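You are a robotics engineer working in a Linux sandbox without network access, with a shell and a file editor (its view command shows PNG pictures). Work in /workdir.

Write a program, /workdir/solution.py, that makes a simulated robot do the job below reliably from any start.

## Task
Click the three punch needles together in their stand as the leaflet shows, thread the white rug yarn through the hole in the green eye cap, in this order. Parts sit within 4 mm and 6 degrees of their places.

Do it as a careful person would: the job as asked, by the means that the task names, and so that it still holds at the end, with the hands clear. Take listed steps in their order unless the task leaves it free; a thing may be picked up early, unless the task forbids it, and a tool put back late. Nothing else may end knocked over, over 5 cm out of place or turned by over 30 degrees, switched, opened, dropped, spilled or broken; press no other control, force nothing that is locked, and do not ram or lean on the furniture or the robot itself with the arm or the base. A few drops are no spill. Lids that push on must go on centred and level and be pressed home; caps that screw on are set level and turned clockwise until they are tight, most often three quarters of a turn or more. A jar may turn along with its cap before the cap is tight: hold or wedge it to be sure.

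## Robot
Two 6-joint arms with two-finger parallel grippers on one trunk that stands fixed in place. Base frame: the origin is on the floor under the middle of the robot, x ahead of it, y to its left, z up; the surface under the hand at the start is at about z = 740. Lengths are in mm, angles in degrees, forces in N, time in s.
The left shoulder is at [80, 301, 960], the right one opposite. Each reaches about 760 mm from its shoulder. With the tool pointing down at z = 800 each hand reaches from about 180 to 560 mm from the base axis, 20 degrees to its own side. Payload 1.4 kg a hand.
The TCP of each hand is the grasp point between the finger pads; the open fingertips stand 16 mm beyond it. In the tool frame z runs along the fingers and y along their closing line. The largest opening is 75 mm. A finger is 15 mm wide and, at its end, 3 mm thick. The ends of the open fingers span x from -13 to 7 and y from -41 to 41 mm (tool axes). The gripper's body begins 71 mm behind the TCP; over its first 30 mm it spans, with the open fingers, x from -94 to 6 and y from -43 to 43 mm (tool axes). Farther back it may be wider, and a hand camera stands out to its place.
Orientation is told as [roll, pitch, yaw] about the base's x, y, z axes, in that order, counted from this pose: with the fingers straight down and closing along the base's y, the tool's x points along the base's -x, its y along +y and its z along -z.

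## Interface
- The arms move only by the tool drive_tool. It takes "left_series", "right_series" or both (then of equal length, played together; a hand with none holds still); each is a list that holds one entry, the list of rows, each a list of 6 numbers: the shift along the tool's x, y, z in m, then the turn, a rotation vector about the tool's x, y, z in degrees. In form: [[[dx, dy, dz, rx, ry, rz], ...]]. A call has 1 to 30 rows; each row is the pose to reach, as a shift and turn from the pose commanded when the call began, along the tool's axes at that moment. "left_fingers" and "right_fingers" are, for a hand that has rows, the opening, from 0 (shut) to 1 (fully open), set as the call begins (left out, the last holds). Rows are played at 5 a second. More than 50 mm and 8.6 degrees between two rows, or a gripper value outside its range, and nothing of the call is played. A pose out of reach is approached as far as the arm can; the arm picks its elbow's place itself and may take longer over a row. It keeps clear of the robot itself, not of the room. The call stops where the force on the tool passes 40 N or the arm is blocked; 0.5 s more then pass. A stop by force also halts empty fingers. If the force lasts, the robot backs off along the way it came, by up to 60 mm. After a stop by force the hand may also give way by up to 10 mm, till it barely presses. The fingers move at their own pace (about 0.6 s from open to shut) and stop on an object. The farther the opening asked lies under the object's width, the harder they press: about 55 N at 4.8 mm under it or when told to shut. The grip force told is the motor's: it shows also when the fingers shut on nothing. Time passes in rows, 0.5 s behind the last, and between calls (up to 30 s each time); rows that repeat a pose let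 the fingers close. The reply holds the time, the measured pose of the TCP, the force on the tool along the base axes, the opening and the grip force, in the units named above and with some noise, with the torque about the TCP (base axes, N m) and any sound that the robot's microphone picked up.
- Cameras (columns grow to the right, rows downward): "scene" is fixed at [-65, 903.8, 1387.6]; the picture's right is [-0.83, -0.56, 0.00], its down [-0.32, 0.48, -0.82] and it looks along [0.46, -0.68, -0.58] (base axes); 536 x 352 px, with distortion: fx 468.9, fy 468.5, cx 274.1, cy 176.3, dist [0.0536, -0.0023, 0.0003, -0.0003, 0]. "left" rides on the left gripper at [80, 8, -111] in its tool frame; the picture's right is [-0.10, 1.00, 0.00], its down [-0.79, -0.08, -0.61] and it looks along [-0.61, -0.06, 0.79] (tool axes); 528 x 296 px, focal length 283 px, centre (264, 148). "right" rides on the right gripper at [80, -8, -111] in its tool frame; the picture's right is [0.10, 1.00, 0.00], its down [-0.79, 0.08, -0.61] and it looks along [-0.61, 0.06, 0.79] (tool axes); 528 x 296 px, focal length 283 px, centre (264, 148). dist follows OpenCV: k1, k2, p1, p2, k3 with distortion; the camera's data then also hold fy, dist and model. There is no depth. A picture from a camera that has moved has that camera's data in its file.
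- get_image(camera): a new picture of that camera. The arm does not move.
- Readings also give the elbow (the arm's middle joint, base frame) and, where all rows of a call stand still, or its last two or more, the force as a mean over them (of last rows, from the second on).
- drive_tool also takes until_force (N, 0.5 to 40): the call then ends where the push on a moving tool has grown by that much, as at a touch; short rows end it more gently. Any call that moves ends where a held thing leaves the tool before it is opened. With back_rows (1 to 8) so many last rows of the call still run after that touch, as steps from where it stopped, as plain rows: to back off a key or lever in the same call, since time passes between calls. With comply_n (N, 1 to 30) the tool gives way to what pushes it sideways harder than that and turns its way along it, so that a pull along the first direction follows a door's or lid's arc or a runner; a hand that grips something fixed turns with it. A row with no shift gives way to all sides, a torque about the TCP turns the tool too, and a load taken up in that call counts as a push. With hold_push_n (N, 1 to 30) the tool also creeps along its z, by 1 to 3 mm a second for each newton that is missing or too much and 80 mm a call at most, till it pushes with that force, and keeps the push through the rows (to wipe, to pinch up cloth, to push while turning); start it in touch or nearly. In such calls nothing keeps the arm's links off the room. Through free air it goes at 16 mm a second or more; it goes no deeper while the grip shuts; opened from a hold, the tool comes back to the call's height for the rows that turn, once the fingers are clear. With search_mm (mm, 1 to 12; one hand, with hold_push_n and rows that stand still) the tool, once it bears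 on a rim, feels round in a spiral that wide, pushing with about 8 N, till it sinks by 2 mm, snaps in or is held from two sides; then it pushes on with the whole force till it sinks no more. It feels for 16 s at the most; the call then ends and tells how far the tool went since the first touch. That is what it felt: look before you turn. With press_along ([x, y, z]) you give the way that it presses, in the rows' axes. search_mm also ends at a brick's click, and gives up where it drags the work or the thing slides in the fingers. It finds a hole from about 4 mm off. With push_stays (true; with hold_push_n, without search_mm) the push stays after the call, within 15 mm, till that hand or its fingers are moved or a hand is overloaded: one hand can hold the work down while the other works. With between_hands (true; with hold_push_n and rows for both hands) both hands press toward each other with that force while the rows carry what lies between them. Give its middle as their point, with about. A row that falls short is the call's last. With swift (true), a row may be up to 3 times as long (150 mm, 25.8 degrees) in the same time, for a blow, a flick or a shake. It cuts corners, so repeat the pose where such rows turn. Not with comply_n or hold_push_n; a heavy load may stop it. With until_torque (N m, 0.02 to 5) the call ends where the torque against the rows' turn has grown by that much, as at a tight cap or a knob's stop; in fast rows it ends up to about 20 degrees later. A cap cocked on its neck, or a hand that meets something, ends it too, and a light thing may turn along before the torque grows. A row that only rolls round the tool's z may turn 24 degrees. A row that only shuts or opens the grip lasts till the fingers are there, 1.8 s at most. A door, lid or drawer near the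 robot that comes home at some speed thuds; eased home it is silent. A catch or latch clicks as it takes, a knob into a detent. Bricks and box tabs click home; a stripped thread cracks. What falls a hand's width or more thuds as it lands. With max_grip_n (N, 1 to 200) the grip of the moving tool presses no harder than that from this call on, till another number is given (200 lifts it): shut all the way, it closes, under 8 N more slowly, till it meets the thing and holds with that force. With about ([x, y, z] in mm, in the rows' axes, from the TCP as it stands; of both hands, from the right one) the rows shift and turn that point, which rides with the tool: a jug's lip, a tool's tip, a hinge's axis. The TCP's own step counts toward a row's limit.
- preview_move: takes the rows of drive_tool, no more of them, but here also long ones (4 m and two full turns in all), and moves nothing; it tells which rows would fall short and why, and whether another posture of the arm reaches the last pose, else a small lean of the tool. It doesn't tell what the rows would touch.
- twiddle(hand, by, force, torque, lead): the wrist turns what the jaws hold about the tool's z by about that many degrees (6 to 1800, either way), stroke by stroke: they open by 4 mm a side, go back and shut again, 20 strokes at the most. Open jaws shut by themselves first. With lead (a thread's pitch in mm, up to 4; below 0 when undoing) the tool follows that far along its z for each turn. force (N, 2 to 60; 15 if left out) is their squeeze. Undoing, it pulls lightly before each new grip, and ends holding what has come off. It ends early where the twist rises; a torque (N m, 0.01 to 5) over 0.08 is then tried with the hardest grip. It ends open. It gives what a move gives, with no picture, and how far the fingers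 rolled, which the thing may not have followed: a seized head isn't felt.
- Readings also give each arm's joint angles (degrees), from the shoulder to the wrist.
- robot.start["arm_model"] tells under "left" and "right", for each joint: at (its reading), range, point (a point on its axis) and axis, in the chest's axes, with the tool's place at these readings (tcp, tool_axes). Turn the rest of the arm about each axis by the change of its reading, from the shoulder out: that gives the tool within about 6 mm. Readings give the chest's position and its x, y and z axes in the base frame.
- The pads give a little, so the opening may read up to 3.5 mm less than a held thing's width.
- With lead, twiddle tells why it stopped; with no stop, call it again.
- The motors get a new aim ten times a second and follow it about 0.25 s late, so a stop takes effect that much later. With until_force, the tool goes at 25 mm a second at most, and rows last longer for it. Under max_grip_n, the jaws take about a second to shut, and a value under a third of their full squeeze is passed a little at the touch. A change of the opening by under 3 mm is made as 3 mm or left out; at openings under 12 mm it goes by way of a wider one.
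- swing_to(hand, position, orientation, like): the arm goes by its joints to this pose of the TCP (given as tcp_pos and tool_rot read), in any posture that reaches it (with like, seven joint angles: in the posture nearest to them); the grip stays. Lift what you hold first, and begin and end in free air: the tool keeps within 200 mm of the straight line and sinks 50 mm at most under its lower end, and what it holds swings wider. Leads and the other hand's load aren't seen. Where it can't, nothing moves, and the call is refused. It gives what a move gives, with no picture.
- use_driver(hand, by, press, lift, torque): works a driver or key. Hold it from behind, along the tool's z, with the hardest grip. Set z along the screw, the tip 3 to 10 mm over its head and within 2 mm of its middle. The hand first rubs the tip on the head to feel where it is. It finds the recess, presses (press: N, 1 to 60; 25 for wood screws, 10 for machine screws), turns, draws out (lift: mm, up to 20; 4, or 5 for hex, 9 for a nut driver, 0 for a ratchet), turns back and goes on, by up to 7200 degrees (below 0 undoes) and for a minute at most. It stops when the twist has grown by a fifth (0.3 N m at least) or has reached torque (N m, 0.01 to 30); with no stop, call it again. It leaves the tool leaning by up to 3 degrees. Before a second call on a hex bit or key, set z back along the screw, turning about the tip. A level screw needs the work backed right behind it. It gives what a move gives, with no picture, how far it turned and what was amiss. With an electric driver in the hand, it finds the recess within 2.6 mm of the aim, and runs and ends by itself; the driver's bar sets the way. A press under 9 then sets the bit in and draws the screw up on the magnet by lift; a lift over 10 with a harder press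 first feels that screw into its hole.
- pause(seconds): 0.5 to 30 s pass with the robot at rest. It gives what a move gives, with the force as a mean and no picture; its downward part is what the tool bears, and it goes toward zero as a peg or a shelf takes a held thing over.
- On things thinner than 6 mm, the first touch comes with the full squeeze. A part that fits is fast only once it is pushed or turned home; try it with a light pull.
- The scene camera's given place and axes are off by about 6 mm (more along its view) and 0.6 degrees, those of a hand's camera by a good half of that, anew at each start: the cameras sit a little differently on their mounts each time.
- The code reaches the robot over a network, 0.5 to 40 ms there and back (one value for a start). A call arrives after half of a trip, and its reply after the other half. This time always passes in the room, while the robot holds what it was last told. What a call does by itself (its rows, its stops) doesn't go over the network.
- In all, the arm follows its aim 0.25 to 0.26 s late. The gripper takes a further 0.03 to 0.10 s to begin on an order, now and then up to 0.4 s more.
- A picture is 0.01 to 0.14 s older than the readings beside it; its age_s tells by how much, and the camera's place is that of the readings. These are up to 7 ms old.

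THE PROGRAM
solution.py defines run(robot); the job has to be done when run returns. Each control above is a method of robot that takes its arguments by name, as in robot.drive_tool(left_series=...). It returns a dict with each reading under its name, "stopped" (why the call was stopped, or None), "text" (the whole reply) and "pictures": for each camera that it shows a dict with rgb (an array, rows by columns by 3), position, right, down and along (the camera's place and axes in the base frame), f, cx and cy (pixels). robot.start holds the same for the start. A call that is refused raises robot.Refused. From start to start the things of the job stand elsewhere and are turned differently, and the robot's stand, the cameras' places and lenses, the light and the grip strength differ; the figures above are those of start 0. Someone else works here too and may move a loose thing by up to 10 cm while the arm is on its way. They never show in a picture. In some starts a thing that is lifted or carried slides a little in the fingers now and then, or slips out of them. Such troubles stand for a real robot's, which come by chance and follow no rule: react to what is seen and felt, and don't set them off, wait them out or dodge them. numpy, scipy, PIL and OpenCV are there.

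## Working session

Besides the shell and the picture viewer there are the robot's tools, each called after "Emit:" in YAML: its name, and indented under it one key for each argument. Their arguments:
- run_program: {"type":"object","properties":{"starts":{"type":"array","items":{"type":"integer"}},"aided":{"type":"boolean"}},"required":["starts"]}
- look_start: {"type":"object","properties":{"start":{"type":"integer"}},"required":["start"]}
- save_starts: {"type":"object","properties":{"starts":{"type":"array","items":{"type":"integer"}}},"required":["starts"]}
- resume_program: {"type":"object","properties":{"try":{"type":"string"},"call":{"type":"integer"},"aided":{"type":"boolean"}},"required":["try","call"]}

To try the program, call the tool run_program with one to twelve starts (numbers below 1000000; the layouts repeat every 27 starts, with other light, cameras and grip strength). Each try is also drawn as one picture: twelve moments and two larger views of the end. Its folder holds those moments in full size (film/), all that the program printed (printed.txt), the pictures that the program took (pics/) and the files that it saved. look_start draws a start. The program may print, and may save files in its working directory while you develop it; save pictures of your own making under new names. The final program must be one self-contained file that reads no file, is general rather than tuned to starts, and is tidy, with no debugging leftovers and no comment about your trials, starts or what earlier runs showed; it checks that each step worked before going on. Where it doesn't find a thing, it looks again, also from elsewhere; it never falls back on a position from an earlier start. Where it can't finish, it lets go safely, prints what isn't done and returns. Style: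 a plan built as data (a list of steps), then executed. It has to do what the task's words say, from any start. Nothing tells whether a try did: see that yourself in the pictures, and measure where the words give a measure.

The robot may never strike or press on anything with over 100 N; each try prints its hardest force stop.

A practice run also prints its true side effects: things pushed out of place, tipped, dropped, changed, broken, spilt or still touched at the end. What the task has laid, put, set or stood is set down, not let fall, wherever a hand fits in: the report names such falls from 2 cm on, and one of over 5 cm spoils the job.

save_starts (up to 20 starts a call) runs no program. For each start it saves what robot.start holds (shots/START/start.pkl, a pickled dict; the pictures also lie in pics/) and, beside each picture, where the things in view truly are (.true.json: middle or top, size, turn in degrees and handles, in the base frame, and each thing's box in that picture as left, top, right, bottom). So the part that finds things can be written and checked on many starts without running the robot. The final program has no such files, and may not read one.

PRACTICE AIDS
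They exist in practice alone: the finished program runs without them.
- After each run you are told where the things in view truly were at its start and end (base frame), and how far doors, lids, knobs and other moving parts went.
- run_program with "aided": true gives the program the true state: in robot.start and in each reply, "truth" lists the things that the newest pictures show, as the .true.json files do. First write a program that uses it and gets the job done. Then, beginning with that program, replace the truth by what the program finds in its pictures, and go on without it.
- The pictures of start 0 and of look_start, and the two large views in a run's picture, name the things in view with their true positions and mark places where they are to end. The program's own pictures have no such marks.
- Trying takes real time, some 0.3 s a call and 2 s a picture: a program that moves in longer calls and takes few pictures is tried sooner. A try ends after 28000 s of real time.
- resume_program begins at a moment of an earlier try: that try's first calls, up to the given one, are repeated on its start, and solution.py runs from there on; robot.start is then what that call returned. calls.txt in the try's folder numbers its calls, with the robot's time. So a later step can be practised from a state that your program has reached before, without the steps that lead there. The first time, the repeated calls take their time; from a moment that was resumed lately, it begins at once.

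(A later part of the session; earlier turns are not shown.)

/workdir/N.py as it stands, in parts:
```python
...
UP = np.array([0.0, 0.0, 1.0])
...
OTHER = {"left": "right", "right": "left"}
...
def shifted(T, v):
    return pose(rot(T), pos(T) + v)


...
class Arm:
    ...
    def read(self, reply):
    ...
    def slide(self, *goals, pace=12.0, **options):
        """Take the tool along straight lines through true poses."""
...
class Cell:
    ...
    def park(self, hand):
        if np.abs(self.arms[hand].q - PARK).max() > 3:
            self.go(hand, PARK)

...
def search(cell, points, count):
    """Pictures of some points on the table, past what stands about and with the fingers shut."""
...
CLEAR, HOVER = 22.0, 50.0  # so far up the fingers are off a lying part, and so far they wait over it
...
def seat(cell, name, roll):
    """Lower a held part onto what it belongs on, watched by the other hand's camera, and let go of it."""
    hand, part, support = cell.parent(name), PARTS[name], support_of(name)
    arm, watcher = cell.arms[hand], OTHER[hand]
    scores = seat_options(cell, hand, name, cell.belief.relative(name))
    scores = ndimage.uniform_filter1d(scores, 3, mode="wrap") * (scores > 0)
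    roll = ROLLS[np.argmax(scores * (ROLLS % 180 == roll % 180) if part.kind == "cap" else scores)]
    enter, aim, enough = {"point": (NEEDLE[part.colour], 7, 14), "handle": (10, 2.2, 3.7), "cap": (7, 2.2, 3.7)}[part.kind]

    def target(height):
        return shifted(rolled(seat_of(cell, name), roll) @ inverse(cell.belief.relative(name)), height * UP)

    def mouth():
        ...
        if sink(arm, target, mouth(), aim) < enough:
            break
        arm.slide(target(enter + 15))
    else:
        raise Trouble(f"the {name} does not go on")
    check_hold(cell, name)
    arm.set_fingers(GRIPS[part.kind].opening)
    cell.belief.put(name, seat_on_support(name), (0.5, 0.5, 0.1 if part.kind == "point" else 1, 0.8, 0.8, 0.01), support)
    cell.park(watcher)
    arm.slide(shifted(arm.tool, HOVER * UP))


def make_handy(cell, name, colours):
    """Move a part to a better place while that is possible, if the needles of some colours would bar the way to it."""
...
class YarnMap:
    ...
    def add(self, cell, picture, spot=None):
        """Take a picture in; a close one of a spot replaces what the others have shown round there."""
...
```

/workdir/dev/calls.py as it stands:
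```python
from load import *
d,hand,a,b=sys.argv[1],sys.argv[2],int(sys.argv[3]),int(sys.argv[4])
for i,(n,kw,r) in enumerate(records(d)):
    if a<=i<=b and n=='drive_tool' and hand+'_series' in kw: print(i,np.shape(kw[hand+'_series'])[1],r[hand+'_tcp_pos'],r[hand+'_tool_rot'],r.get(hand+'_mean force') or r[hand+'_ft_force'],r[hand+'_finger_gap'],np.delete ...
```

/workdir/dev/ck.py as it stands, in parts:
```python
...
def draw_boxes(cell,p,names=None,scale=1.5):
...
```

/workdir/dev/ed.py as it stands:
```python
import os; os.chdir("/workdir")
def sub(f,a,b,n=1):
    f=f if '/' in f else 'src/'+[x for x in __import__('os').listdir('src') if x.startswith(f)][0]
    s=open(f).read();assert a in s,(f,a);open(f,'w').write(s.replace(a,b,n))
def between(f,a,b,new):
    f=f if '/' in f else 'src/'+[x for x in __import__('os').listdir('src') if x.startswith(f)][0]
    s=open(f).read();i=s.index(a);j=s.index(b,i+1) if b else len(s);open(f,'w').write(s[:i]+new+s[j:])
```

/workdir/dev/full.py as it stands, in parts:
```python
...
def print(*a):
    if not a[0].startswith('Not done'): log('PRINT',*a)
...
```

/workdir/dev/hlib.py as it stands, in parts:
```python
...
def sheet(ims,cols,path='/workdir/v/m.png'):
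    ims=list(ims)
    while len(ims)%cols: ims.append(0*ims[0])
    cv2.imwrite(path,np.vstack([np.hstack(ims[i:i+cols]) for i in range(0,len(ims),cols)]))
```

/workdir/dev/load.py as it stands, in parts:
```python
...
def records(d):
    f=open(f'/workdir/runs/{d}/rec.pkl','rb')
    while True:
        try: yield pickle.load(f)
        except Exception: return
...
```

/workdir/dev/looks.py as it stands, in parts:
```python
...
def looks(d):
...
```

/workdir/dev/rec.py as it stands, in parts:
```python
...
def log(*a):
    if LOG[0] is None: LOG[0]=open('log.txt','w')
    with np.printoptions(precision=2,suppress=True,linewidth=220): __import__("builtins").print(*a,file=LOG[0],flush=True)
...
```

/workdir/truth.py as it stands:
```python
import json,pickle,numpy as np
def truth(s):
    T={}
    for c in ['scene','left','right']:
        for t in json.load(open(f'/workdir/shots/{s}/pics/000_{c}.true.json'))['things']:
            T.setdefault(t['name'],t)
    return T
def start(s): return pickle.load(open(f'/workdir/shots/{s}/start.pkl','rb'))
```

View /workdir/v/m.png

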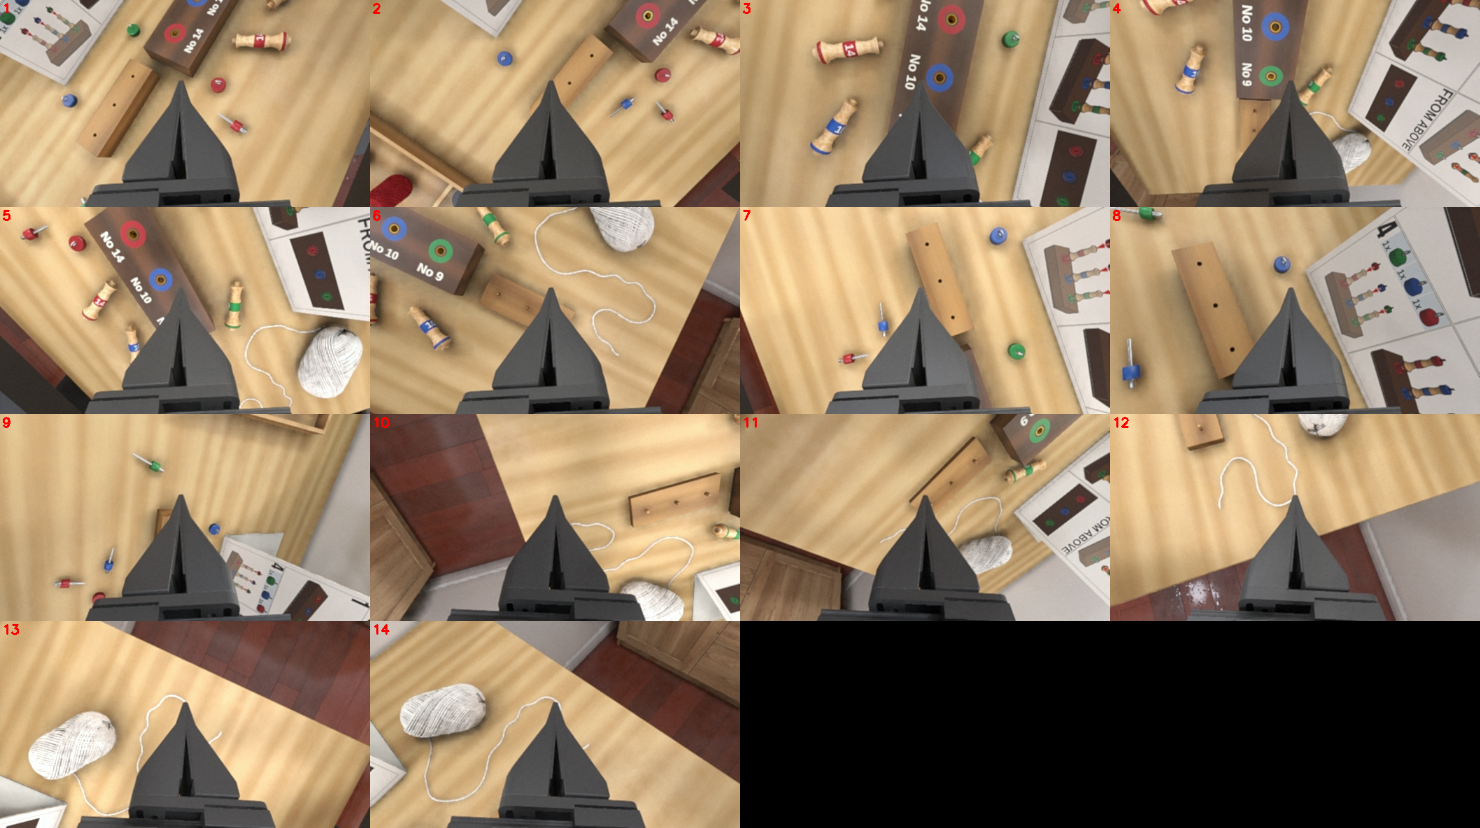

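```bash
cd /workdir && n=$(grep -n ">set_in_place red cap" runs/038_start29/log.txt | head -1 | cut -d: -f1); sed -n "$n,+110p" runs/038_start29/log.txt | grep -v checkpoint | cut -c1-170
```

```text
>set_in_place red cap [call 720]
  >locate red cap [call 720]
    >confirm_part red cap [call 720]
      fingers l 75.0 -> 75.0 f [0.3 0.  1.5]
      look 191 l found 1 missed [] red cap: 30/40 moved 0.0 err [-1.  -0.2  0.1] tilt 0/0 yaw 21 z 753
      fingers l 75.0 -> 75.0 f [-1.3  1.6 -0.4]
      look 192 l found 1 missed [] red cap: 37/40 moved 0.0 err [-1.  -0.1  0.1] tilt 0/0 yaw 21 z 753
      >note_parts red cap [call 724]
  >read_eye red cap [call 724]
    fingers l 75.0 -> 75.0 f [-2.1 -1.2 -0.4]
    look 193 l found 1 missed [] red cap: 30/30 moved 0.2 err [-0.9 -0.3  0.1] tilt 0/0 yaw 21 z 753
  >shove_block red cap [call 726]
   direct left 10 150.0 1.11
  >pick red cap left p10 r150 s1.11 w24 o44 d20 k0.0 [call 726]
    >close_on red cap left p10 r150 s1.11 w24 o44 d20 k0.0 [call 726]
      fingers l 44 -> 44.0 f [-2.3 -1.2  0.2]
      look 194 l found 3 missed [] red cap: 36/40 moved 0.0 err [-0.9 -0.3  0.1] tilt 0/0 yaw 21 z 753
      look 195 l found 1 missed [] red cap: 38/40 moved 0.0 err [-0.9 -0.3  0.1] tilt 0/0 yaw 21 z 753
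      fingers l 0 -> 23.5 f [0.6 0.7 1.6]
    look 196 l found 3 missed [] red cap: 18/20 moved 0.2 err [-1.1  0.3 -0.9] tilt 1/0 yaw 22 z 801
  >seat red cap [call 737]
    look 197 l found 5 missed [] red cap: 20/23 moved 0.4 err [-0.1 -1.4 -1.6] tilt 1/1 yaw -2 z 925
    fingers r 75.0 -> 75.0 f [-3.  -1.4  0.8]
    look 198 r found 6 missed [] red cap: - moved 0.0 err [ 0.5 -1.1 -0.8] tilt 0/1 yaw -2 z 919
    look 199 l found 5 missed [] red cap: 18/21 moved 0.6 err [ 0.3 -1.3 -1.2] tilt 0/1 yaw -2 z 919
    look 200 r found 6 missed [] red cap: - moved 0.0 err [-0.2 -0.4 -0.7] tilt 0/0 yaw -2 z 909
    look 201 l found 5 missed [] red cap: 16/20 moved 0.8 err [ 0.5 -0.4 -1.5] tilt 0/0 yaw -2 z 909
    look 202 r found 6 missed [] red cap: - moved 0.0 err [ 0.3 -1.4 -1. ] tilt 0/0 yaw -3 z 907
    look 203 l found 5 missed [] red cap: 19/24 moved 0.1 err [ 0.3 -1.3 -0.9] tilt 0/0 yaw -3 z 907
    fingers l 44 -> 44.5 f [0.1 0.  1.1]
  >check_place red cap [call 763]
    fingers l 75.0 -> 75.0 f [-0.8 -0.7  1. ]
    look 204 l found 5 missed [] red cap: 37/40 moved 0.7 err [-0.9 -1.  -0.5] tilt 1/0 yaw -2 z 897
>click red cap [call 766]
  >plan_press red cap [call 766]
   -> left p10 r330 s0.29
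  >close_on red cap left p10 r330 s0.29 w24 o44 d20 k0.0 [call 766]
    fingers l 44 -> 44.0 f [ 1.  -0.4  1.4]
    look 205 l found 5 missed [] red cap: 38/40 moved 0.2 err [-0.9 -0.8 -0.3] tilt 1/0 yaw -2 z 897
    look 206 l found 3 missed [] red cap: 38/40 moved 0.1 err [-0.9 -0.8 -0.3] tilt 2/0 yaw -2 z 897
    fingers l 0 -> 23.4 f [ 2.1 -1.4  0.2]
  lean 5 f [-0.1  0.   0.5] is [ 0.3 -0.1  0.  -0.  -0.1 -0.1] lead [ 0.3 -0.2  0.9 -0.5  0.3 -0.2] snaps 6
  lean 9 f [ 0.8 -0.4  5.8] is [ 0.4 -0.1 -0.2 -0.  -0.1 -0.2] lead [ 0.3  0.8  1.5 -0.6  0.3 -0.1] snaps 6
  lean 12 f [ 1.4 -0.9  9.1] is [ 0.6  0.  -0.2  0.  -0.1 -0.2] lead [ 0.2  1.7  1.9 -1.4  0.2 -0.1] snaps 6
  lean 15 f [ 1.3 -0.2 12.8] is [ 0.8 -0.2 -0.4 -0.  -0.2 -0.2] lead [ 0.2  2.7  2.2 -2.7  0.1 -0. ] snaps 6
  lean 17 f [ 1.5 -0.8 16. ] is [ 1.1 -0.3 -0.7 -0.1 -0.3 -0.2] lead [ 0.1  3.6  2.4 -3.4  0.4  0.1] snaps 6
  lean 19 f [-0.5  0.  16.5] is [ 1.5 -0.6 -0.5 -0.1 -0.4 -0.2] lead [ 0.2  4.1  2.5 -4.5  0.4  0.1] snaps 6
  lean 21 f [-1.1  0.5 19.2] is [ 2.  -0.9 -0.5 -0.2 -0.5 -0.2] lead [ 0.1  5.1  2.9 -4.   0.1  0.2] snaps 6
  lean 24 f [-2.1  1.2 21.6] is [ 2.3 -1.1 -0.7 -0.2 -0.5 -0.2] lead [ 0.1  6.1  3.7 -3.2 -0.   0.2] snaps 6
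  lean 27 f [-2.   1.2 24.9] is [ 1.9 -0.5 -2.1  0.1 -0.3 -0.1] lead [ 0.2  7.   4.6 -1.7 -0.2  0.3] snaps 6
  lean 30 f [-0.1  0.4 27.7] is [ 0.1  0.9 -6.2  0.7  0.6 -0.1] lead [ 0.2  7.3  5.8 -0.8 -0.5  0.4] snaps 6
  lean 30 f [ 0.  -0.5 29.9] is [-0.7  1.4 -6.9  0.7  0.6 -0.1] lead [ 0.2  7.7  6.2 -1.  -0.4  0.5] snaps 6
  fingers l 44 -> 44.4 f [ 0.2 -0.1 -1.2]
  >check_place red cap [call 791]
    fingers l 75.0 -> 75.0 f [-1.1 -0.2  0.7]
    look 207 l found 4 missed ['blue handle'] red cap: 38/40 moved 0.6 err [-0.6 -0.6 -0.8] tilt 0/0 yaw -2 z 897
  TROUBLE the red cap did not click
PRINT Could not click the red cap home: the red cap did not click
>recover [call 794]
>click red cap [call 796]
  >plan_press red cap [call 796]
   -> left p10 r340 s0.30
  >close_on red cap left p10 r340 s0.30 w24 o44 d20 k0.0 [call 796]
    fingers l 44 -> 44.0 f [1.3 0.4 0.4]
    look 208 l found 5 missed [] red cap: 37/40 moved 0.2 err [-0.4 -0.6 -0.8] tilt 0/0 yaw -2 z 897
    look 209 l found 5 missed [] red cap: 36/40 moved 0.1 err [-0.4 -0.7 -0.7] tilt 0/0 yaw -2 z 897
    fingers l 0 -> 23.4 f [ 2.2 -1.2  0. ]
  lean 5 f [-1.2  0.9 -0. ] is [ 1.2 -0.5 -0.4 -0.1 -0.3  0. ] lead [ 0.2 -0.1  0.5 -2.2  0.6  0.3] snaps 6
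  lean 9 f [ 1.1 -0.9  5.2] is [ 1.  -0.1 -0.9 -0.  -0.3  0. ] lead [ 0.2  1.1  1.1 -1.1  0.6  0.2] snaps 6
  lean 12 f [-0.9  0.9  7.1] is [ 1.5 -0.  -0.6  0.  -0.4  0.1] lead [ 0.2  2.   1.5 -2.2  0.4  0.2] snaps 6
  lean 15 f [ 0.2  0.1 11.3] is [ 1.4 -0.  -0.6  0.  -0.4  0.1] lead [ 0.1  3.1  2.2 -1.4  0.5  0.1] snaps 6
  lean 17 f [-0.2  0.3 14.3] is [ 1.4 -0.  -0.6  0.  -0.4  0.1] lead [ 0.1  4.2  2.6 -1.4  0.6  0. ] snaps 6
  lean 19 f [-1.8  1.2 15.9] is [ 1.7 -0.1 -0.9  0.2 -0.2  0.2] lead [ 0.1  4.9  3.6 -1.6  0.6 -0. ] snaps 6
  lean 21 f [-0.1 -0.2 21.4] is [ 1.2  0.6 -1.5  0.3 -0.2  0.1] lead [ 0.1  6.   4.5 -0.3  0.4 -0.1] snaps 6
  lean 24 f [-0.9  0.3 22.7] is [ 1.1  0.7 -1.6  0.3 -0.1  0.1] lead [ 0.1  6.4  4.8 -0.5  0.1 -0.2] snaps 6
  lean 27 f [ 0.9 -0.4 26. ] is [-0.9  2.  -3.6  0.6  0.2  0. ] lead [ 0.1  7.3  5.1 -0.1 -0.1 -0.1] snaps 6
  lean 30 f [ 0.5 -0.7 27.2] is [-1.2  2.2 -6.   0.8  0.5  0. ] lead [ 0.1  7.4  5.7 -1.3 -0.2 -0.1] snaps 6
  lean 30 f [ 0.8 -0.2 29.9] is [-1.3  2.2 -7.3  0.7  0.4  0. ] lead [-0.   7.8  5.9 -2.1 -0.5 -0. ] snaps 6
  fingers l 44 -> 44.4 f [ 1.4 -0.8 -1.2]
  >check_place red cap [call 821]
    fingers l 75.0 -> 75.0 f [ 1.  -0.3  1.3]
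    look 210 l found 6 missed ['blue handle'] red cap: 36/40 moved 0.5 err [-1.4 -1.  -0.8] tilt 0/0 yaw -2 z 897
  TROUBLE the red cap did not click
PRINT Could not click the red cap home: the red cap did not click
>recover [call 824]
>click red cap [call 826]
  >plan_press red cap [call 826]
   -> left p10 r330 s0.30
  >close_on red cap left p10 r330 s0.30 w24 o44 d20 k0.0 [call 826]
    fingers l 44 -> 44.0 f [1.4 0.1 0.6]
    look 211 l found 5 missed [] red cap: 38/40 moved 0.2 err [-1.2 -0.9 -0.8] tilt 0/0 yaw -2 z 897
    look 212 l found 3 missed [] red cap: 38/40 moved 0.1 err [-1.1 -0.9 -0.8] tilt 0/0 yaw -2 z 897
    fingers l 0 -> 23.5 f [ 1.8 -1.2  3.1]
  lean 5 f [-1.7  1.5  1.8] is [ 0.7 -0.4  0.4 -0.1 -0.1 -0. ] lead [ 0.1  0.9  0.4 -1.8  0.7 -0.5] snaps 6
  lean 9 f [-0.6 -0.3  6.5] is [ 0.4  0.2  0.1  0.2 -0.1  0. ] lead [ 0.   2.   1.3 -0.5  0.7 -0.6] snaps 6
  lean 12 f [-1.6  1.6  9.5] is [-0.1  0.5 -0.4  0.2 -0.  -0.1] lead [ 0.1  3.   1.8 -0.5  0.4 -0.5] snaps 6
  lean 15 f [-0.   0.2 13.8] is [-0.2  0.6 -0.3  0.3  0.  -0.1] lead [ 0.1  3.9  3.   0.6  0.6 -0.5] snaps 6
  lean 17 f [ 2.4 -1.7 17.6] is [-0.7  1.  -1.   0.3  0.1 -0.2] lead [ 0.   4.7  3.2  0.6  0.6 -0.4] snaps 6
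  lean 19 f [-2.7  1.8 16. ] is [-0.   0.6 -1.   0.2 -0.1 -0.2] lead [-0.   4.8  2.9 -1.4  0.4 -0.4] snaps 6
  lean 21 f [ 1.7 -1.6 22.2] is [-1.1  1.6 -1.6  0.4  0.  -0.2] lead [-0.   6.   3.7  0.5  0.3 -0.3] snaps 6
  lean 24 f [-0.4  0.5 22.8] is [-0.3  0.9 -0.7  0.2 -0.1 -0.2] lead [ 0.   6.2  3.8 -1.3  0.1 -0.1] snaps 6
  lean 27 f [-1.3  0.8 24.1] is [-0.5  1.  -1.2  0.3 -0.1 -0.2] lead [-0.1  7.1  4.2 -1.   0.1 -0.1] snaps 6
  lean 30 f [ 0.   0.2 26.9] is [-2.2  2.1 -5.9  0.8  0.7 -0.2] lead [-0.1  7.4  5.  -0.6  0.   0. ] snaps 6
  lean 30 f [ 0.3 -0.5 29.2] is [-2.7  2.4 -6.7  0.7  0.7 -0.2] lead [-0.1  8.   5.4 -0.9  0.  -0. ] snaps 6
  fingers l 44 -> 44.5 f [0.6 0.4 0.8]
  >check_place red cap [call 849]
    fingers l 75.0 -> 75.0 f [-0.6 -0.3  1.4]
    look 213 l found 5 missed [] red cap: 36/40 moved 0.5 err [-1.2 -1.1 -0.6] tilt 0/0 yaw -3 z 897
```

```bash
cd /workdir/dev && cat > snaps.py <<'EOF'
from load import *
d=sys.argv[1];T={}
for i,(n,kw,r) in enumerate(records(d)):
    if not isinstance(r,dict): continue
    for t in r.get('truth') or []: T[t['name']]=t
    if r.get('heard'):
        h='left' if 'left_series' in kw else 'right'
        print(i,h,r['heard'],r[h+'_tcp_pos'],r.get(h+'_mean force'))
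for n,t in T.items():
    if 'red' in n or 'stand' in n or 'cap' in n: print(n,t['centre'],t.get('tilt'),t['yaw'])
EOF
python3 snaps.py 038_start29; grep -n "^>click\|^>set_in\|PRINT" ../runs/038_start29/log.txt | cut -c1-120 | head -50
```

```text
375 left snap [534.1, 92.2, 876.9] [0.21, 0.1, 18.69]
463 left snap [461.4, 95.1, 881.2] [0.23, -0.18, 17.7]
561 left snap [383.9, 96.8, 884.7] [-0.09, 0.78, 18.18]
638 left snap [534.3, 94.4, 888.4] [-2.72, 0.86, 16.23]
710 left snap [459.8, 95.2, 893.7] [-1.46, 0.91, 13.11]
761 left snap [384.0, 97.0, 896.0] [0.06, 0.05, 1.14]
needle stand [460.0, 79.0, 763.0] 0 -1.0
red needle point [385.0, 89.0, 784.0] 0 -108.0
red needle handle [385.0, 89.0, 845.0] 0 -169.0
red eye cap [385.0, 89.0, 897.0] 0 -3.0
blue eye cap [461.0, 87.0, 896.0] 0 -2.0
green eye cap [536.0, 85.0, 896.0] 0 176.0
red yarn cone [706.0, 705.0, 789.0] 0 -90.0
33:>set_in_place green point [call 60]
83:>set_in_place blue point [call 127]
135:>set_in_place red point [call 196]
212:>set_in_place green handle [call 288]
262:>click green handle [call 358]
278:>set_in_place blue handle [call 378]
319:>click blue handle [call 448]
335:>set_in_place red handle [call 466]
385:>click red handle [call 544]
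401:>set_in_place green cap [call 564]
435:>click green cap [call 621]
463:>set_in_place blue cap [call 648]
497:>click blue cap [call 691]
524:>set_in_place red cap [call 720]
558:>click red cap [call 766]
582:PRINT Could not click the red cap home: the red cap did not click
585:>click red cap [call 796]
609:PRINT Could not click the red cap home: the red cap did not click
612:>click red cap [call 826]
636:PRINT Could not click the red cap home: the red cap did not click
639:>click red cap [call 854]
663:PRINT Could not click the red cap home: the red cap did not click
```

```bash
cd /workdir/dev && python3 calls.py 038_start29 left 752 763; sed -n 756,764p ../runs/038_start29/calls.txt | cut -c1-150; cat > snaps2.py <<'EOF'
from load import *
import re
for d in sys.argv[1:]:
    L=open(f'/workdir/runs/{d}/log.txt').read().split('\n');marks=[(int(re.search(r'call (\d+)',l).group(1)),l.split(' [')[0]) for l in L if l.startswith('>')]
    for i,(n,kw,r) in enumerate(records(d)):
        if isinstance(r,dict) and r.get('heard'):
            m=[x for c,x in marks if c<=i][-1]
            if not m.startswith('>click'): print(d,i,r['heard'],m)
EOF
python3 snaps2.py $(cd ../runs; ls -d 038_* 035_*)
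```

```text
752 1 [385.1, 95.5, 910.9] [-0.9, -5.8, -31.4] [-4.7, 3.7, -1.2] 23.5 [32 30 81 63 89  0] 
755 1 [385.1, 95.7, 908.8] [-0.9, -5.5, -31.8] [-3.0, 2.1, -1.1] 23.5 [32 31 81 63 89  0] 
758 3 [385.3, 96.5, 908.0] [-0.8, -5.4, -31.3] [-1.6, 0.4, 0.7] 23.5 [32 31 81 63 89  0] 
759 3 [384.5, 97.2, 902.3] [-0.6, -5.1, -31.6] [-0.4, 0.6, 0.8] 23.5 [32 31 82 62 89  0] 
760 3 [385.3, 96.1, 898.7] [-0.6, -5.4, -31.0] [1.2, -0.3, 2.9] 23.5 [32 31 83 61 90  1] 
761 1 [384.0, 97.0, 896.0] [-0.6, -5.2, -30.9] [0.06, 0.05, 1.14] 44.5 [32 31 83 60 90  1] snap
763 7 [383.2, 97.1, 944.6] [-0.7, -5.0, -30.7] [0.8, 0.1, -1.8] 44.5 [32 30 74 71 89  1] 
756 1197.6 s get_image
757 1197.8 s get_image
758 1199.0 s drive_tool
759 1200.1 s drive_tool
760 1201.2 s drive_tool
761 1202.1 s drive_tool
762 1206.7 s drive_tool
763 1208.6 s drive_tool
764 1213.2 s drive_tool
035_start16 863 thud >recover
035_start26 1648 pop >take_yarn
038_start29 761 snap >set_in_place red cap
```

```bash
cd /workdir && cat > /tmp/e.py <<'EOF'
import sys; sys.path.insert(0,'/workdir/dev')
from ed import *
sub('pa','''    arm, watcher = cell.arms[hand], OTHER[hand]
    scores = seat_options''','''    arm, watcher, snaps = cell.arms[hand], OTHER[hand], cell.arms[hand].snaps
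    scores = seat_options''')
sub('pa','''    cell.park(watcher)
    arm.slide(shifted(arm.tool, HOVER * UP))
''','''    cell.park(watcher)
    arm.slide(shifted(arm.tool, HOVER * UP))
    if arm.snaps > snaps:
        cell.clicked.add(name)
''')
EOF
python3 /tmp/e.py; grep -v "checkpoint" runs/038_start41/log.txt | sed -n '30,140p' | cut -c1-170
```

```text
known 10 missing set() furniture ['leaflet', 'skein', 'point block', 'handle rest', 'beyond'] [0.8  0.85 0.65 0.28] yarn (array([ 581., -228.,  742.]), 476)
>find_stand [call 61]
>set_in_place green point [call 61]
  >locate green point [call 61]
    >confirm_part green point [call 61]
      fingers l 75.0 -> 75.1 f [3.6 1.1 0.8]
      look 23 l found 1 missed [] green point: 64/68 moved 0.2 err [ 3.8 -2.2  0.5] tilt 90/90 yaw 136 z 748
      fingers l 75.0 -> 75.1 f [-4.   0.   1.4]
      look 24 l found 1 missed [] green point: 71/76 moved 0.3 err [ 4.  -1.9  0.5] tilt 90/90 yaw 136 z 748
      >note_parts green point [call 66]
  >shove_block green point [call 66]
     shove left [0. 1. 0.] 1.0
     shove right [0. 1. 0.] 0.0
     shove left [-1.  0.  0.] 0.44
     shove right [-1.  0.  0.] 0.0
     shove left [ 1. -0. -0.] 1.0
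     shove right [ 1. -0. -0.] 0.0
    fingers l 0 -> 0.0 f [-3.4 -0.7  0.9]
    look 25 l found 1 missed [] green point: 52/58 moved 0.0 err [ 4.3 -1.7  0.5] tilt 90/90 yaw 136 z 748
  >locate green point [call 72]
    >confirm_part green point [call 72]
      fingers l 75.0 -> 75.1 f [-2.8  0.5  0.7]
      look 26 l found 1 missed [] green point: 65/70 moved 0.0 err [ 4.4 -1.7  0.5] tilt 90/90 yaw 136 z 748
      fingers l 75.0 -> 75.1 f [2.5 0.3 1.4]
      look 27 l found 1 missed [] green point: 62/65 moved 0.1 err [ 4.5 -1.6  0.5] tilt 90/90 yaw 136 z 748
      >note_parts green point [call 78]
   direct left 137 250.0 0.0
  >pick green point left p137 r250 s0.04 w3 o11 d4 k0 [call 78]
    >close_on green point left p137 r250 s0.04 w3 o11 d4 k0 [call 78]
      fingers l 11.0 -> 11.5 f [ 0.1 -0.3  1. ]
      look 28 l found 1 missed [] green point: 49/53 moved 0.2 err [ 4.9 -1.2  0.5] tilt 90/90 yaw 136 z 748
      look 29 l found 1 missed [] green point: 45/49 moved 0.2 err [ 5.1 -1.   0.5] tilt 90/90 yaw 136 z 748
      TROUBLE something is in the way of the left hand
    TROUBLE something is in the way of the left hand
  TROUBLE something is in the way of the left hand
PRINT Could not put the green point in its place: something is in the way of the left hand
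>recover [call 89]
>check_support green point [call 92]
>set_in_place green point [call 92]
  >locate green point [call 92]
    >confirm_part green point [call 92]
      fingers l 75.0 -> 74.9 f [-2.7 -0.5  0.7]
      look 30 l found 1 missed [] green point: 64/67 moved 0.1 err [ 5.1 -0.9  0.5] tilt 90/90 yaw 136 z 748
      fingers l 75.0 -> 74.9 f [0.  0.4 1. ]
      look 31 l found 1 missed [] green point: 67/75 moved 0.1 err [ 4.9 -1.   0.4] tilt 90/90 yaw 136 z 748
      >note_parts green point [call 98]
  >shove_block green point [call 98]
   direct left 137 250.0 0.0
  >pick green point left p137 r250 s0.01 w3 o11 d4 k0 [call 98]
    >close_on green point left p137 r250 s0.01 w3 o11 d4 k0 [call 98]
      fingers l 11.0 -> 11.3 f [-2.2  0.   0.9]
      look 32 l found 1 missed [] green point: 48/53 moved 0.2 err [ 5.1 -1.1  0.4] tilt 90/90 yaw 136 z 748
      look 33 l found 1 missed [] green point: 45/49 moved 0.1 err [ 5.  -1.   0.4] tilt 90/90 yaw 136 z 748
      TROUBLE something is in the way of the left hand
    TROUBLE something is in the way of the left hand
  TROUBLE something is in the way of the left hand
PRINT Could not put the green point in its place: something is in the way of the left hand
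>recover [call 107]
>set_in_place blue point [call 110]
  >locate blue point [call 110]
    >confirm_part blue point [call 110]
      fingers l 75.0 -> 74.9 f [-4.  -0.2  0.8]
      look 34 l found 2 missed [] blue point: 65/70 moved 0.0 err [2.6 1.8 0.3] tilt 90/90 yaw 145 z 748
      fingers l 75.0 -> 74.9 f [ 3.9  0.5 -0.8]
      look 35 l found 4 missed [] blue point: 67/70 moved 0.2 err [2.4 1.7 0.3] tilt 90/90 yaw 145 z 748
      >note_parts blue point [call 115]
  >shove_block blue point [call 115]
   direct left 90 270.0 0.0
  >pick blue point left p90 r270 s1.25 w15.5 o34 d6.1 k0.0 [call 115]
    >close_on blue point left p90 r270 s1.25 w15.5 o34 d6.1 k0.0 [call 115]
      fingers l 34 -> 34.0 f [ 3.3  0.4 -1. ]
      look 36 l found 1 missed [] blue point: 64/70 moved 0.1 err [2.4 1.7 0.3] tilt 90/90 yaw 145 z 748
      look 37 l found 1 missed [] blue point: 64/67 moved 0.1 err [2.5 1.7 0.3] tilt 90/90 yaw 145 z 748
      fingers l 0 -> 14.4 f [-2.1 -0.6  0.7]
    look 38 l found 1 missed [] blue point: 44/51 moved 0.3 err [1.7 1.3 0.5] tilt 91/90 yaw 145 z 795
  >lay_down blue point [call 126]
    look 39 l found 1 missed [] blue point: 41/49 moved 1.0 err [2.6 1.7 0.5] tilt 90/89 yaw -159 z 797
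    fingers l 34 -> 34.4 f [-0.3  0.1  0.8]
  >locate blue point [call 132]
    >confirm_part blue point [call 132]
      fingers l 75.0 -> 74.3 f [-1.2 -0.5  0.7]
      look 40 l found 1 missed [] blue point: 70/72 moved 2.1 err [3.  2.6 0.2] tilt 90/90 yaw -159 z 748
      fingers l 75.0 -> 74.3 f [ 1.8 -1.1  0. ]
      look 41 l found 3 missed [] blue point: 61/66 moved 0.4 err [3.2 2.2 0.2] tilt 90/90 yaw -159 z 748
      >note_parts blue point [call 137]
  >shove_block blue point [call 137]
   direct left 55 270.0 1.2
  >pick blue point left p55 r270 s1.20 w15.5 o34 d6.1 k0.0 [call 137]
    >close_on blue point left p55 r270 s1.20 w15.5 o34 d6.1 k0.0 [call 137]
      fingers l 34 -> 34.4 f [ 1.8  0.2 -1.2]
      look 42 l found 2 missed [] blue point: 72/72 moved 1.4 err [3.3 3.9 0.2] tilt 90/90 yaw -159 z 748
      look 43 l found 1 missed [] blue point: 64/71 moved 0.1 err [3.3 3.9 0.2] tilt 90/90 yaw -159 z 748
      fingers l 0 -> 14.4 f [-0.8  0.8  2.2]
    look 44 l found 2 missed [] blue point: 50/51 moved 1.3 err [ 3.3  4.2 -0.1] tilt 89/90 yaw -159 z 797
  >seat blue point [call 147]
    look 45 l found 4 missed [] blue point: 22/30 moved 1.1 err [-0.3 -0.1 -0.2] tilt 0/1 yaw 116 z 840
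    fingers r 75.0 -> 75.1 f [-2.6 -1.  -0.7]
    look 46 r found 4 missed [] blue point: - moved 0.1 err [-0.2  0.3  1. ] tilt 0/1 yaw 116 z 824
    look 47 l found 4 missed [] blue point: 27/31 moved 1.0 err [-0.2  0.5 -0. ] tilt 0/1 yaw 116 z 824
    look 48 r found 4 missed [] blue point: - moved 0.1 err [-0.2 -0.5 -1.1] tilt 0/1 yaw 117 z 818
    look 49 l found 4 missed [] blue point: 23/31 moved 0.8 err [ 0.   0.2 -0.6] tilt 0/1 yaw 117 z 818
    look 50 r found 4 missed [] blue point: - moved 0.1 err [ 0.   0.2 -0.6] tilt 0/1 yaw 117 z 818
    look 51 l found 4 missed [] blue point: 23/32 moved 0.0 err [ 0.   0.2 -0.6] tilt 0/1 yaw 117 z 818
    fingers l 34 -> 34.4 f [ 0.7 -0.7  0.9]
  >check_place blue point [call 169]
    fingers l 75.0 -> 74.3 f [-5.   1.  -0.3]
    look 52 l found 2 missed ['blue point'] blue point: - moved 0.0 err [0.  1.  0.5] tilt 0/0 yaw 116 z 782
    fingers l 75.0 -> 74.3 f [-4.8 -0.8  0.2]
    look 53 l found 3 missed [] blue point: 35/38 moved 0.7 err [0.2 0.3 0.5] tilt 1/0 yaw 116 z 782
>set_in_place red point [call 174]
  >locate red point [call 174]
```

```bash
cd /workdir/dev && export OMP_NUM_THREADS=1 OPENBLAS_NUM_THREADS=1 && python3 calls.py 038_start41 left 78 107; grep -n "pick green\|TROUBLE some" ../runs/038_start41/log.txt | cut -c1-120; cat > t_41.py <<'EOF'
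from hlib import *
ims=[]
for k,n,c,p,T in looks('038_start41'):
    if k in (23,25,26,28,29,33):
        im=draw_boxes(c,p,scale=1.2);cv2.putText(im,str(k),(3,18),0,.6,(0,0,255),2);ims.append(im)
        print(k,{n:(t['centre'],t['yaw']) for n,t in T.items() if 'green n' in n or 'block' in n or 'leaf' in n or 'manual' in n})
    if k>33: break
sheet(ims,3)
EOF
python3 t_41.py
```

```text
79 1 [692.8, 404.9, 782.9] [-36.5, -2.4, 112.9] [0.1, -0.32, 0.98] 11.5 [-11  65  61  19  99  98] 
80 14 [709.0, 409.6, 796.7] [-21.0, -43.8, 61.3] [-6.2, -1.0, 1.8] 11.5 [ -7  70  48  18 108  38] 
81 2 [709.0, 409.6, 796.7] [-21.0, -43.8, 61.3] [-4.41, -0.16, 0.68] 11.5 [ -7  70  48  18 108  38] 
83 8 [713.9, 408.2, 765.1] [-21.4, -44.0, 62.0] [-5.5, -0.7, 3.6] 11.5 [ -7  74  46  15 109  38] 
84 2 [713.9, 408.1, 765.1] [-21.4, -44.0, 62.0] [-6.75, 0.34, 2.74] 11.5 [ -7  74  46  15 109  38] 
86 4 [718.7, 407.2, 765.9] [-22.5, -44.1, 62.4] [-7.9, 1.2, 6.8] 11.5 [ -7  76  44  15 108  38] 
87 2 [718.8, 407.2, 766.0] [-22.5, -44.1, 62.4] [-7.89, 0.22, 6.3] 11.5 [ -7  76  44  15 108  38] 
88 1 [729.2, 400.5, 772.7] [-27.8, -45.1, 63.5] [4.4, 1.6, 8.1] 11.5 [ -7  74  47   9 105  38] 
89 1 [727.5, 405.3, 770.6] [-28.1, -44.5, 65.9] [-3.4, 1.1, 12.0] 11.5 [ -7  75  46  10 106  39] 
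90 11 [728.1, 400.4, 813.7] [-27.5, -44.6, 65.1] [2.0, 0.7, -2.2] 11.5 [ -7  70  45  16 107  39] 
91 2 [728.1, 400.4, 813.8] [-27.5, -44.6, 65.1] [2.4, 0.2, -1.62] 11.5 [ -7  70  45  16 107  39] 
92 23 [187.4, 484.7, 993.5] [0.2, -10.7, 55.2] [1.9, 1.2, 0.3] 11.5 [-55 -11 110  70  90   0] 
93 21 [689.6, 415.7, 783.2] [-31.9, 17.5, 110.5] [-5.6, -0.3, 1.1] 11.5 [-18  69  56  22  77 102] 
94 1 [693.3, 416.9, 785.6] [-32.7, 17.8, 110.5] [-2.67, -0.51, 0.73] 74.9 [-18  69  55  21  77 102] 
96 30 [681.3, 408.5, 798.3] [33.4, -30.4, -35.4] [5.4, 0.9, -0.3] 74.9 [ -6  63  60  13  98 -35] 
97 11 [688.8, 412.2, 792.8] [42.4, 4.7, -75.3] [0.0, 0.4, 1.0] 74.9 [ -3  64  65  10 101 -85] 
99 1 [687.9, 412.4, 790.7] [42.2, 5.1, -75.2] [-2.15, 0.04, 0.93] 11.3 [ -3  65  65  10 101 -85] 
100 27 [707.3, 415.0, 795.0] [-21.3, -43.9, 62.3] [0.6, -0.6, 1.6] 11.3 [ -8  70  49  17 108  38] 
102 8 [713.3, 407.2, 766.4] [-21.8, -44.1, 62.4] [-7.2, -0.5, 3.5] 11.3 [ -7  74  47  14 109  39] 
103 2 [713.4, 407.2, 766.4] [-21.8, -44.1, 62.4] [-7.12, 0.15, 2.93] 11.3 [ -7  74  47  14 109  39] 
105 5 [719.8, 406.0, 766.7] [-23.4, -44.3, 63.2] [-3.8, 0.9, 5.4] 11.3 [ -7  75  45  14 108  39] 
106 2 [719.9, 406.0, 766.7] [-23.4, -44.3, 63.2] [-5.15, 0.55, 6.33] 11.3 [ -7  75  45  14 108  39] 
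107 1 [732.6, 400.6, 774.3] [-29.8, -45.7, 65.5] [-7.5, 0.2, 9.9] 11.3 [ -7  74  47   7 106  38] 
58:  >pick green point left p137 r250 s0.04 w3 o11 d4 k0 [call 78]
63:      TROUBLE something is in the way of the left hand
64:    TROUBLE something is in the way of the left hand
65:  TROUBLE something is in the way of the left hand
80:  >pick green point left p137 r250 s0.01 w3 o11 d4 k0 [call 98]
85:      TROUBLE something is in the way of the left hand
86:    TROUBLE something is in the way of the left hand
87:  TROUBLE something is in the way of the left hand
158:      TROUBLE something is in the way of the left hand
159:    TROUBLE something is in the way of the left hand
160:  TROUBLE something is in the way of the left hand
232:  >pick green point left p137 r250 s0.00 w3 o11 d4 k0 [call 281]
237:      TROUBLE something is in the way of the left hand
238:    TROUBLE something is in the way of the left hand
239:  TROUBLE something is in the way of the left hand
254:  >pick green point left p137 r250 s0.00 w3 o11 d4 k0 [call 298]
259:      TROUBLE something is in the way of the left hand
260:    TROUBLE something is in the way of the left hand
261:  TROUBLE something is in the way of the left hand
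276:  >pick green point left p137 r250 s0.00 w3 o11 d4 k0 [call 314]
281:      TROUBLE something is in the way of the left hand
282:    TROUBLE something is in the way of the left hand
283:  TROUBLE something is in the way of the left hand
298:  >pick green point left p137 r250 s0.00 w3 o11 d4 k0 [call 333]
303:      TROUBLE something is in the way of the left hand
304:    TROUBLE something is in the way of the left hand
305:  TROUBLE something is in the way of the left hand
23 {'green needle point': ([721.0, 421.0, 748.0], 136.0), 'green needle handle': ([412.0, -198.0, 753.0], -145.0), 'point block': ([581.0, 355.0, 760.0], -90.0)}
25 {'green needle point': ([721.0, 421.0, 748.0], 136.0), 'green needle handle': ([412.0, -198.0, 753.0], -145.0), 'point block': ([581.0, 355.0, 760.0], -90.0), 'needle leaflet': ([912.0, 44.0, 873.0], -85.0)}
26 {'green needle point': ([721.0, 421.0, 748.0], 136.0), 'green needle handle': ([412.0, -198.0, 753.0], -145.0), 'point block': ([568.0, 355.0, 760.0], -90.0)}
28 {'green needle point': ([721.0, 421.0, 748.0], 136.0), 'green needle handle': ([412.0, -198.0, 753.0], -145.0), 'point block': ([568.0, 355.0, 760.0], -90.0)}
29 {'green needle point': ([721.0, 421.0, 748.0], 136.0), 'green needle handle': ([412.0, -198.0, 753.0], -145.0), 'point block': ([568.0, 355.0, 760.0], -90.0)}
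33 {'green needle point': ([721.0, 421.0, 748.0], 136.0), 'green needle handle': ([412.0, -198.0, 753.0], -145.0), 'point block': ([570.0, 355.0, 760.0], -90.0)}
```

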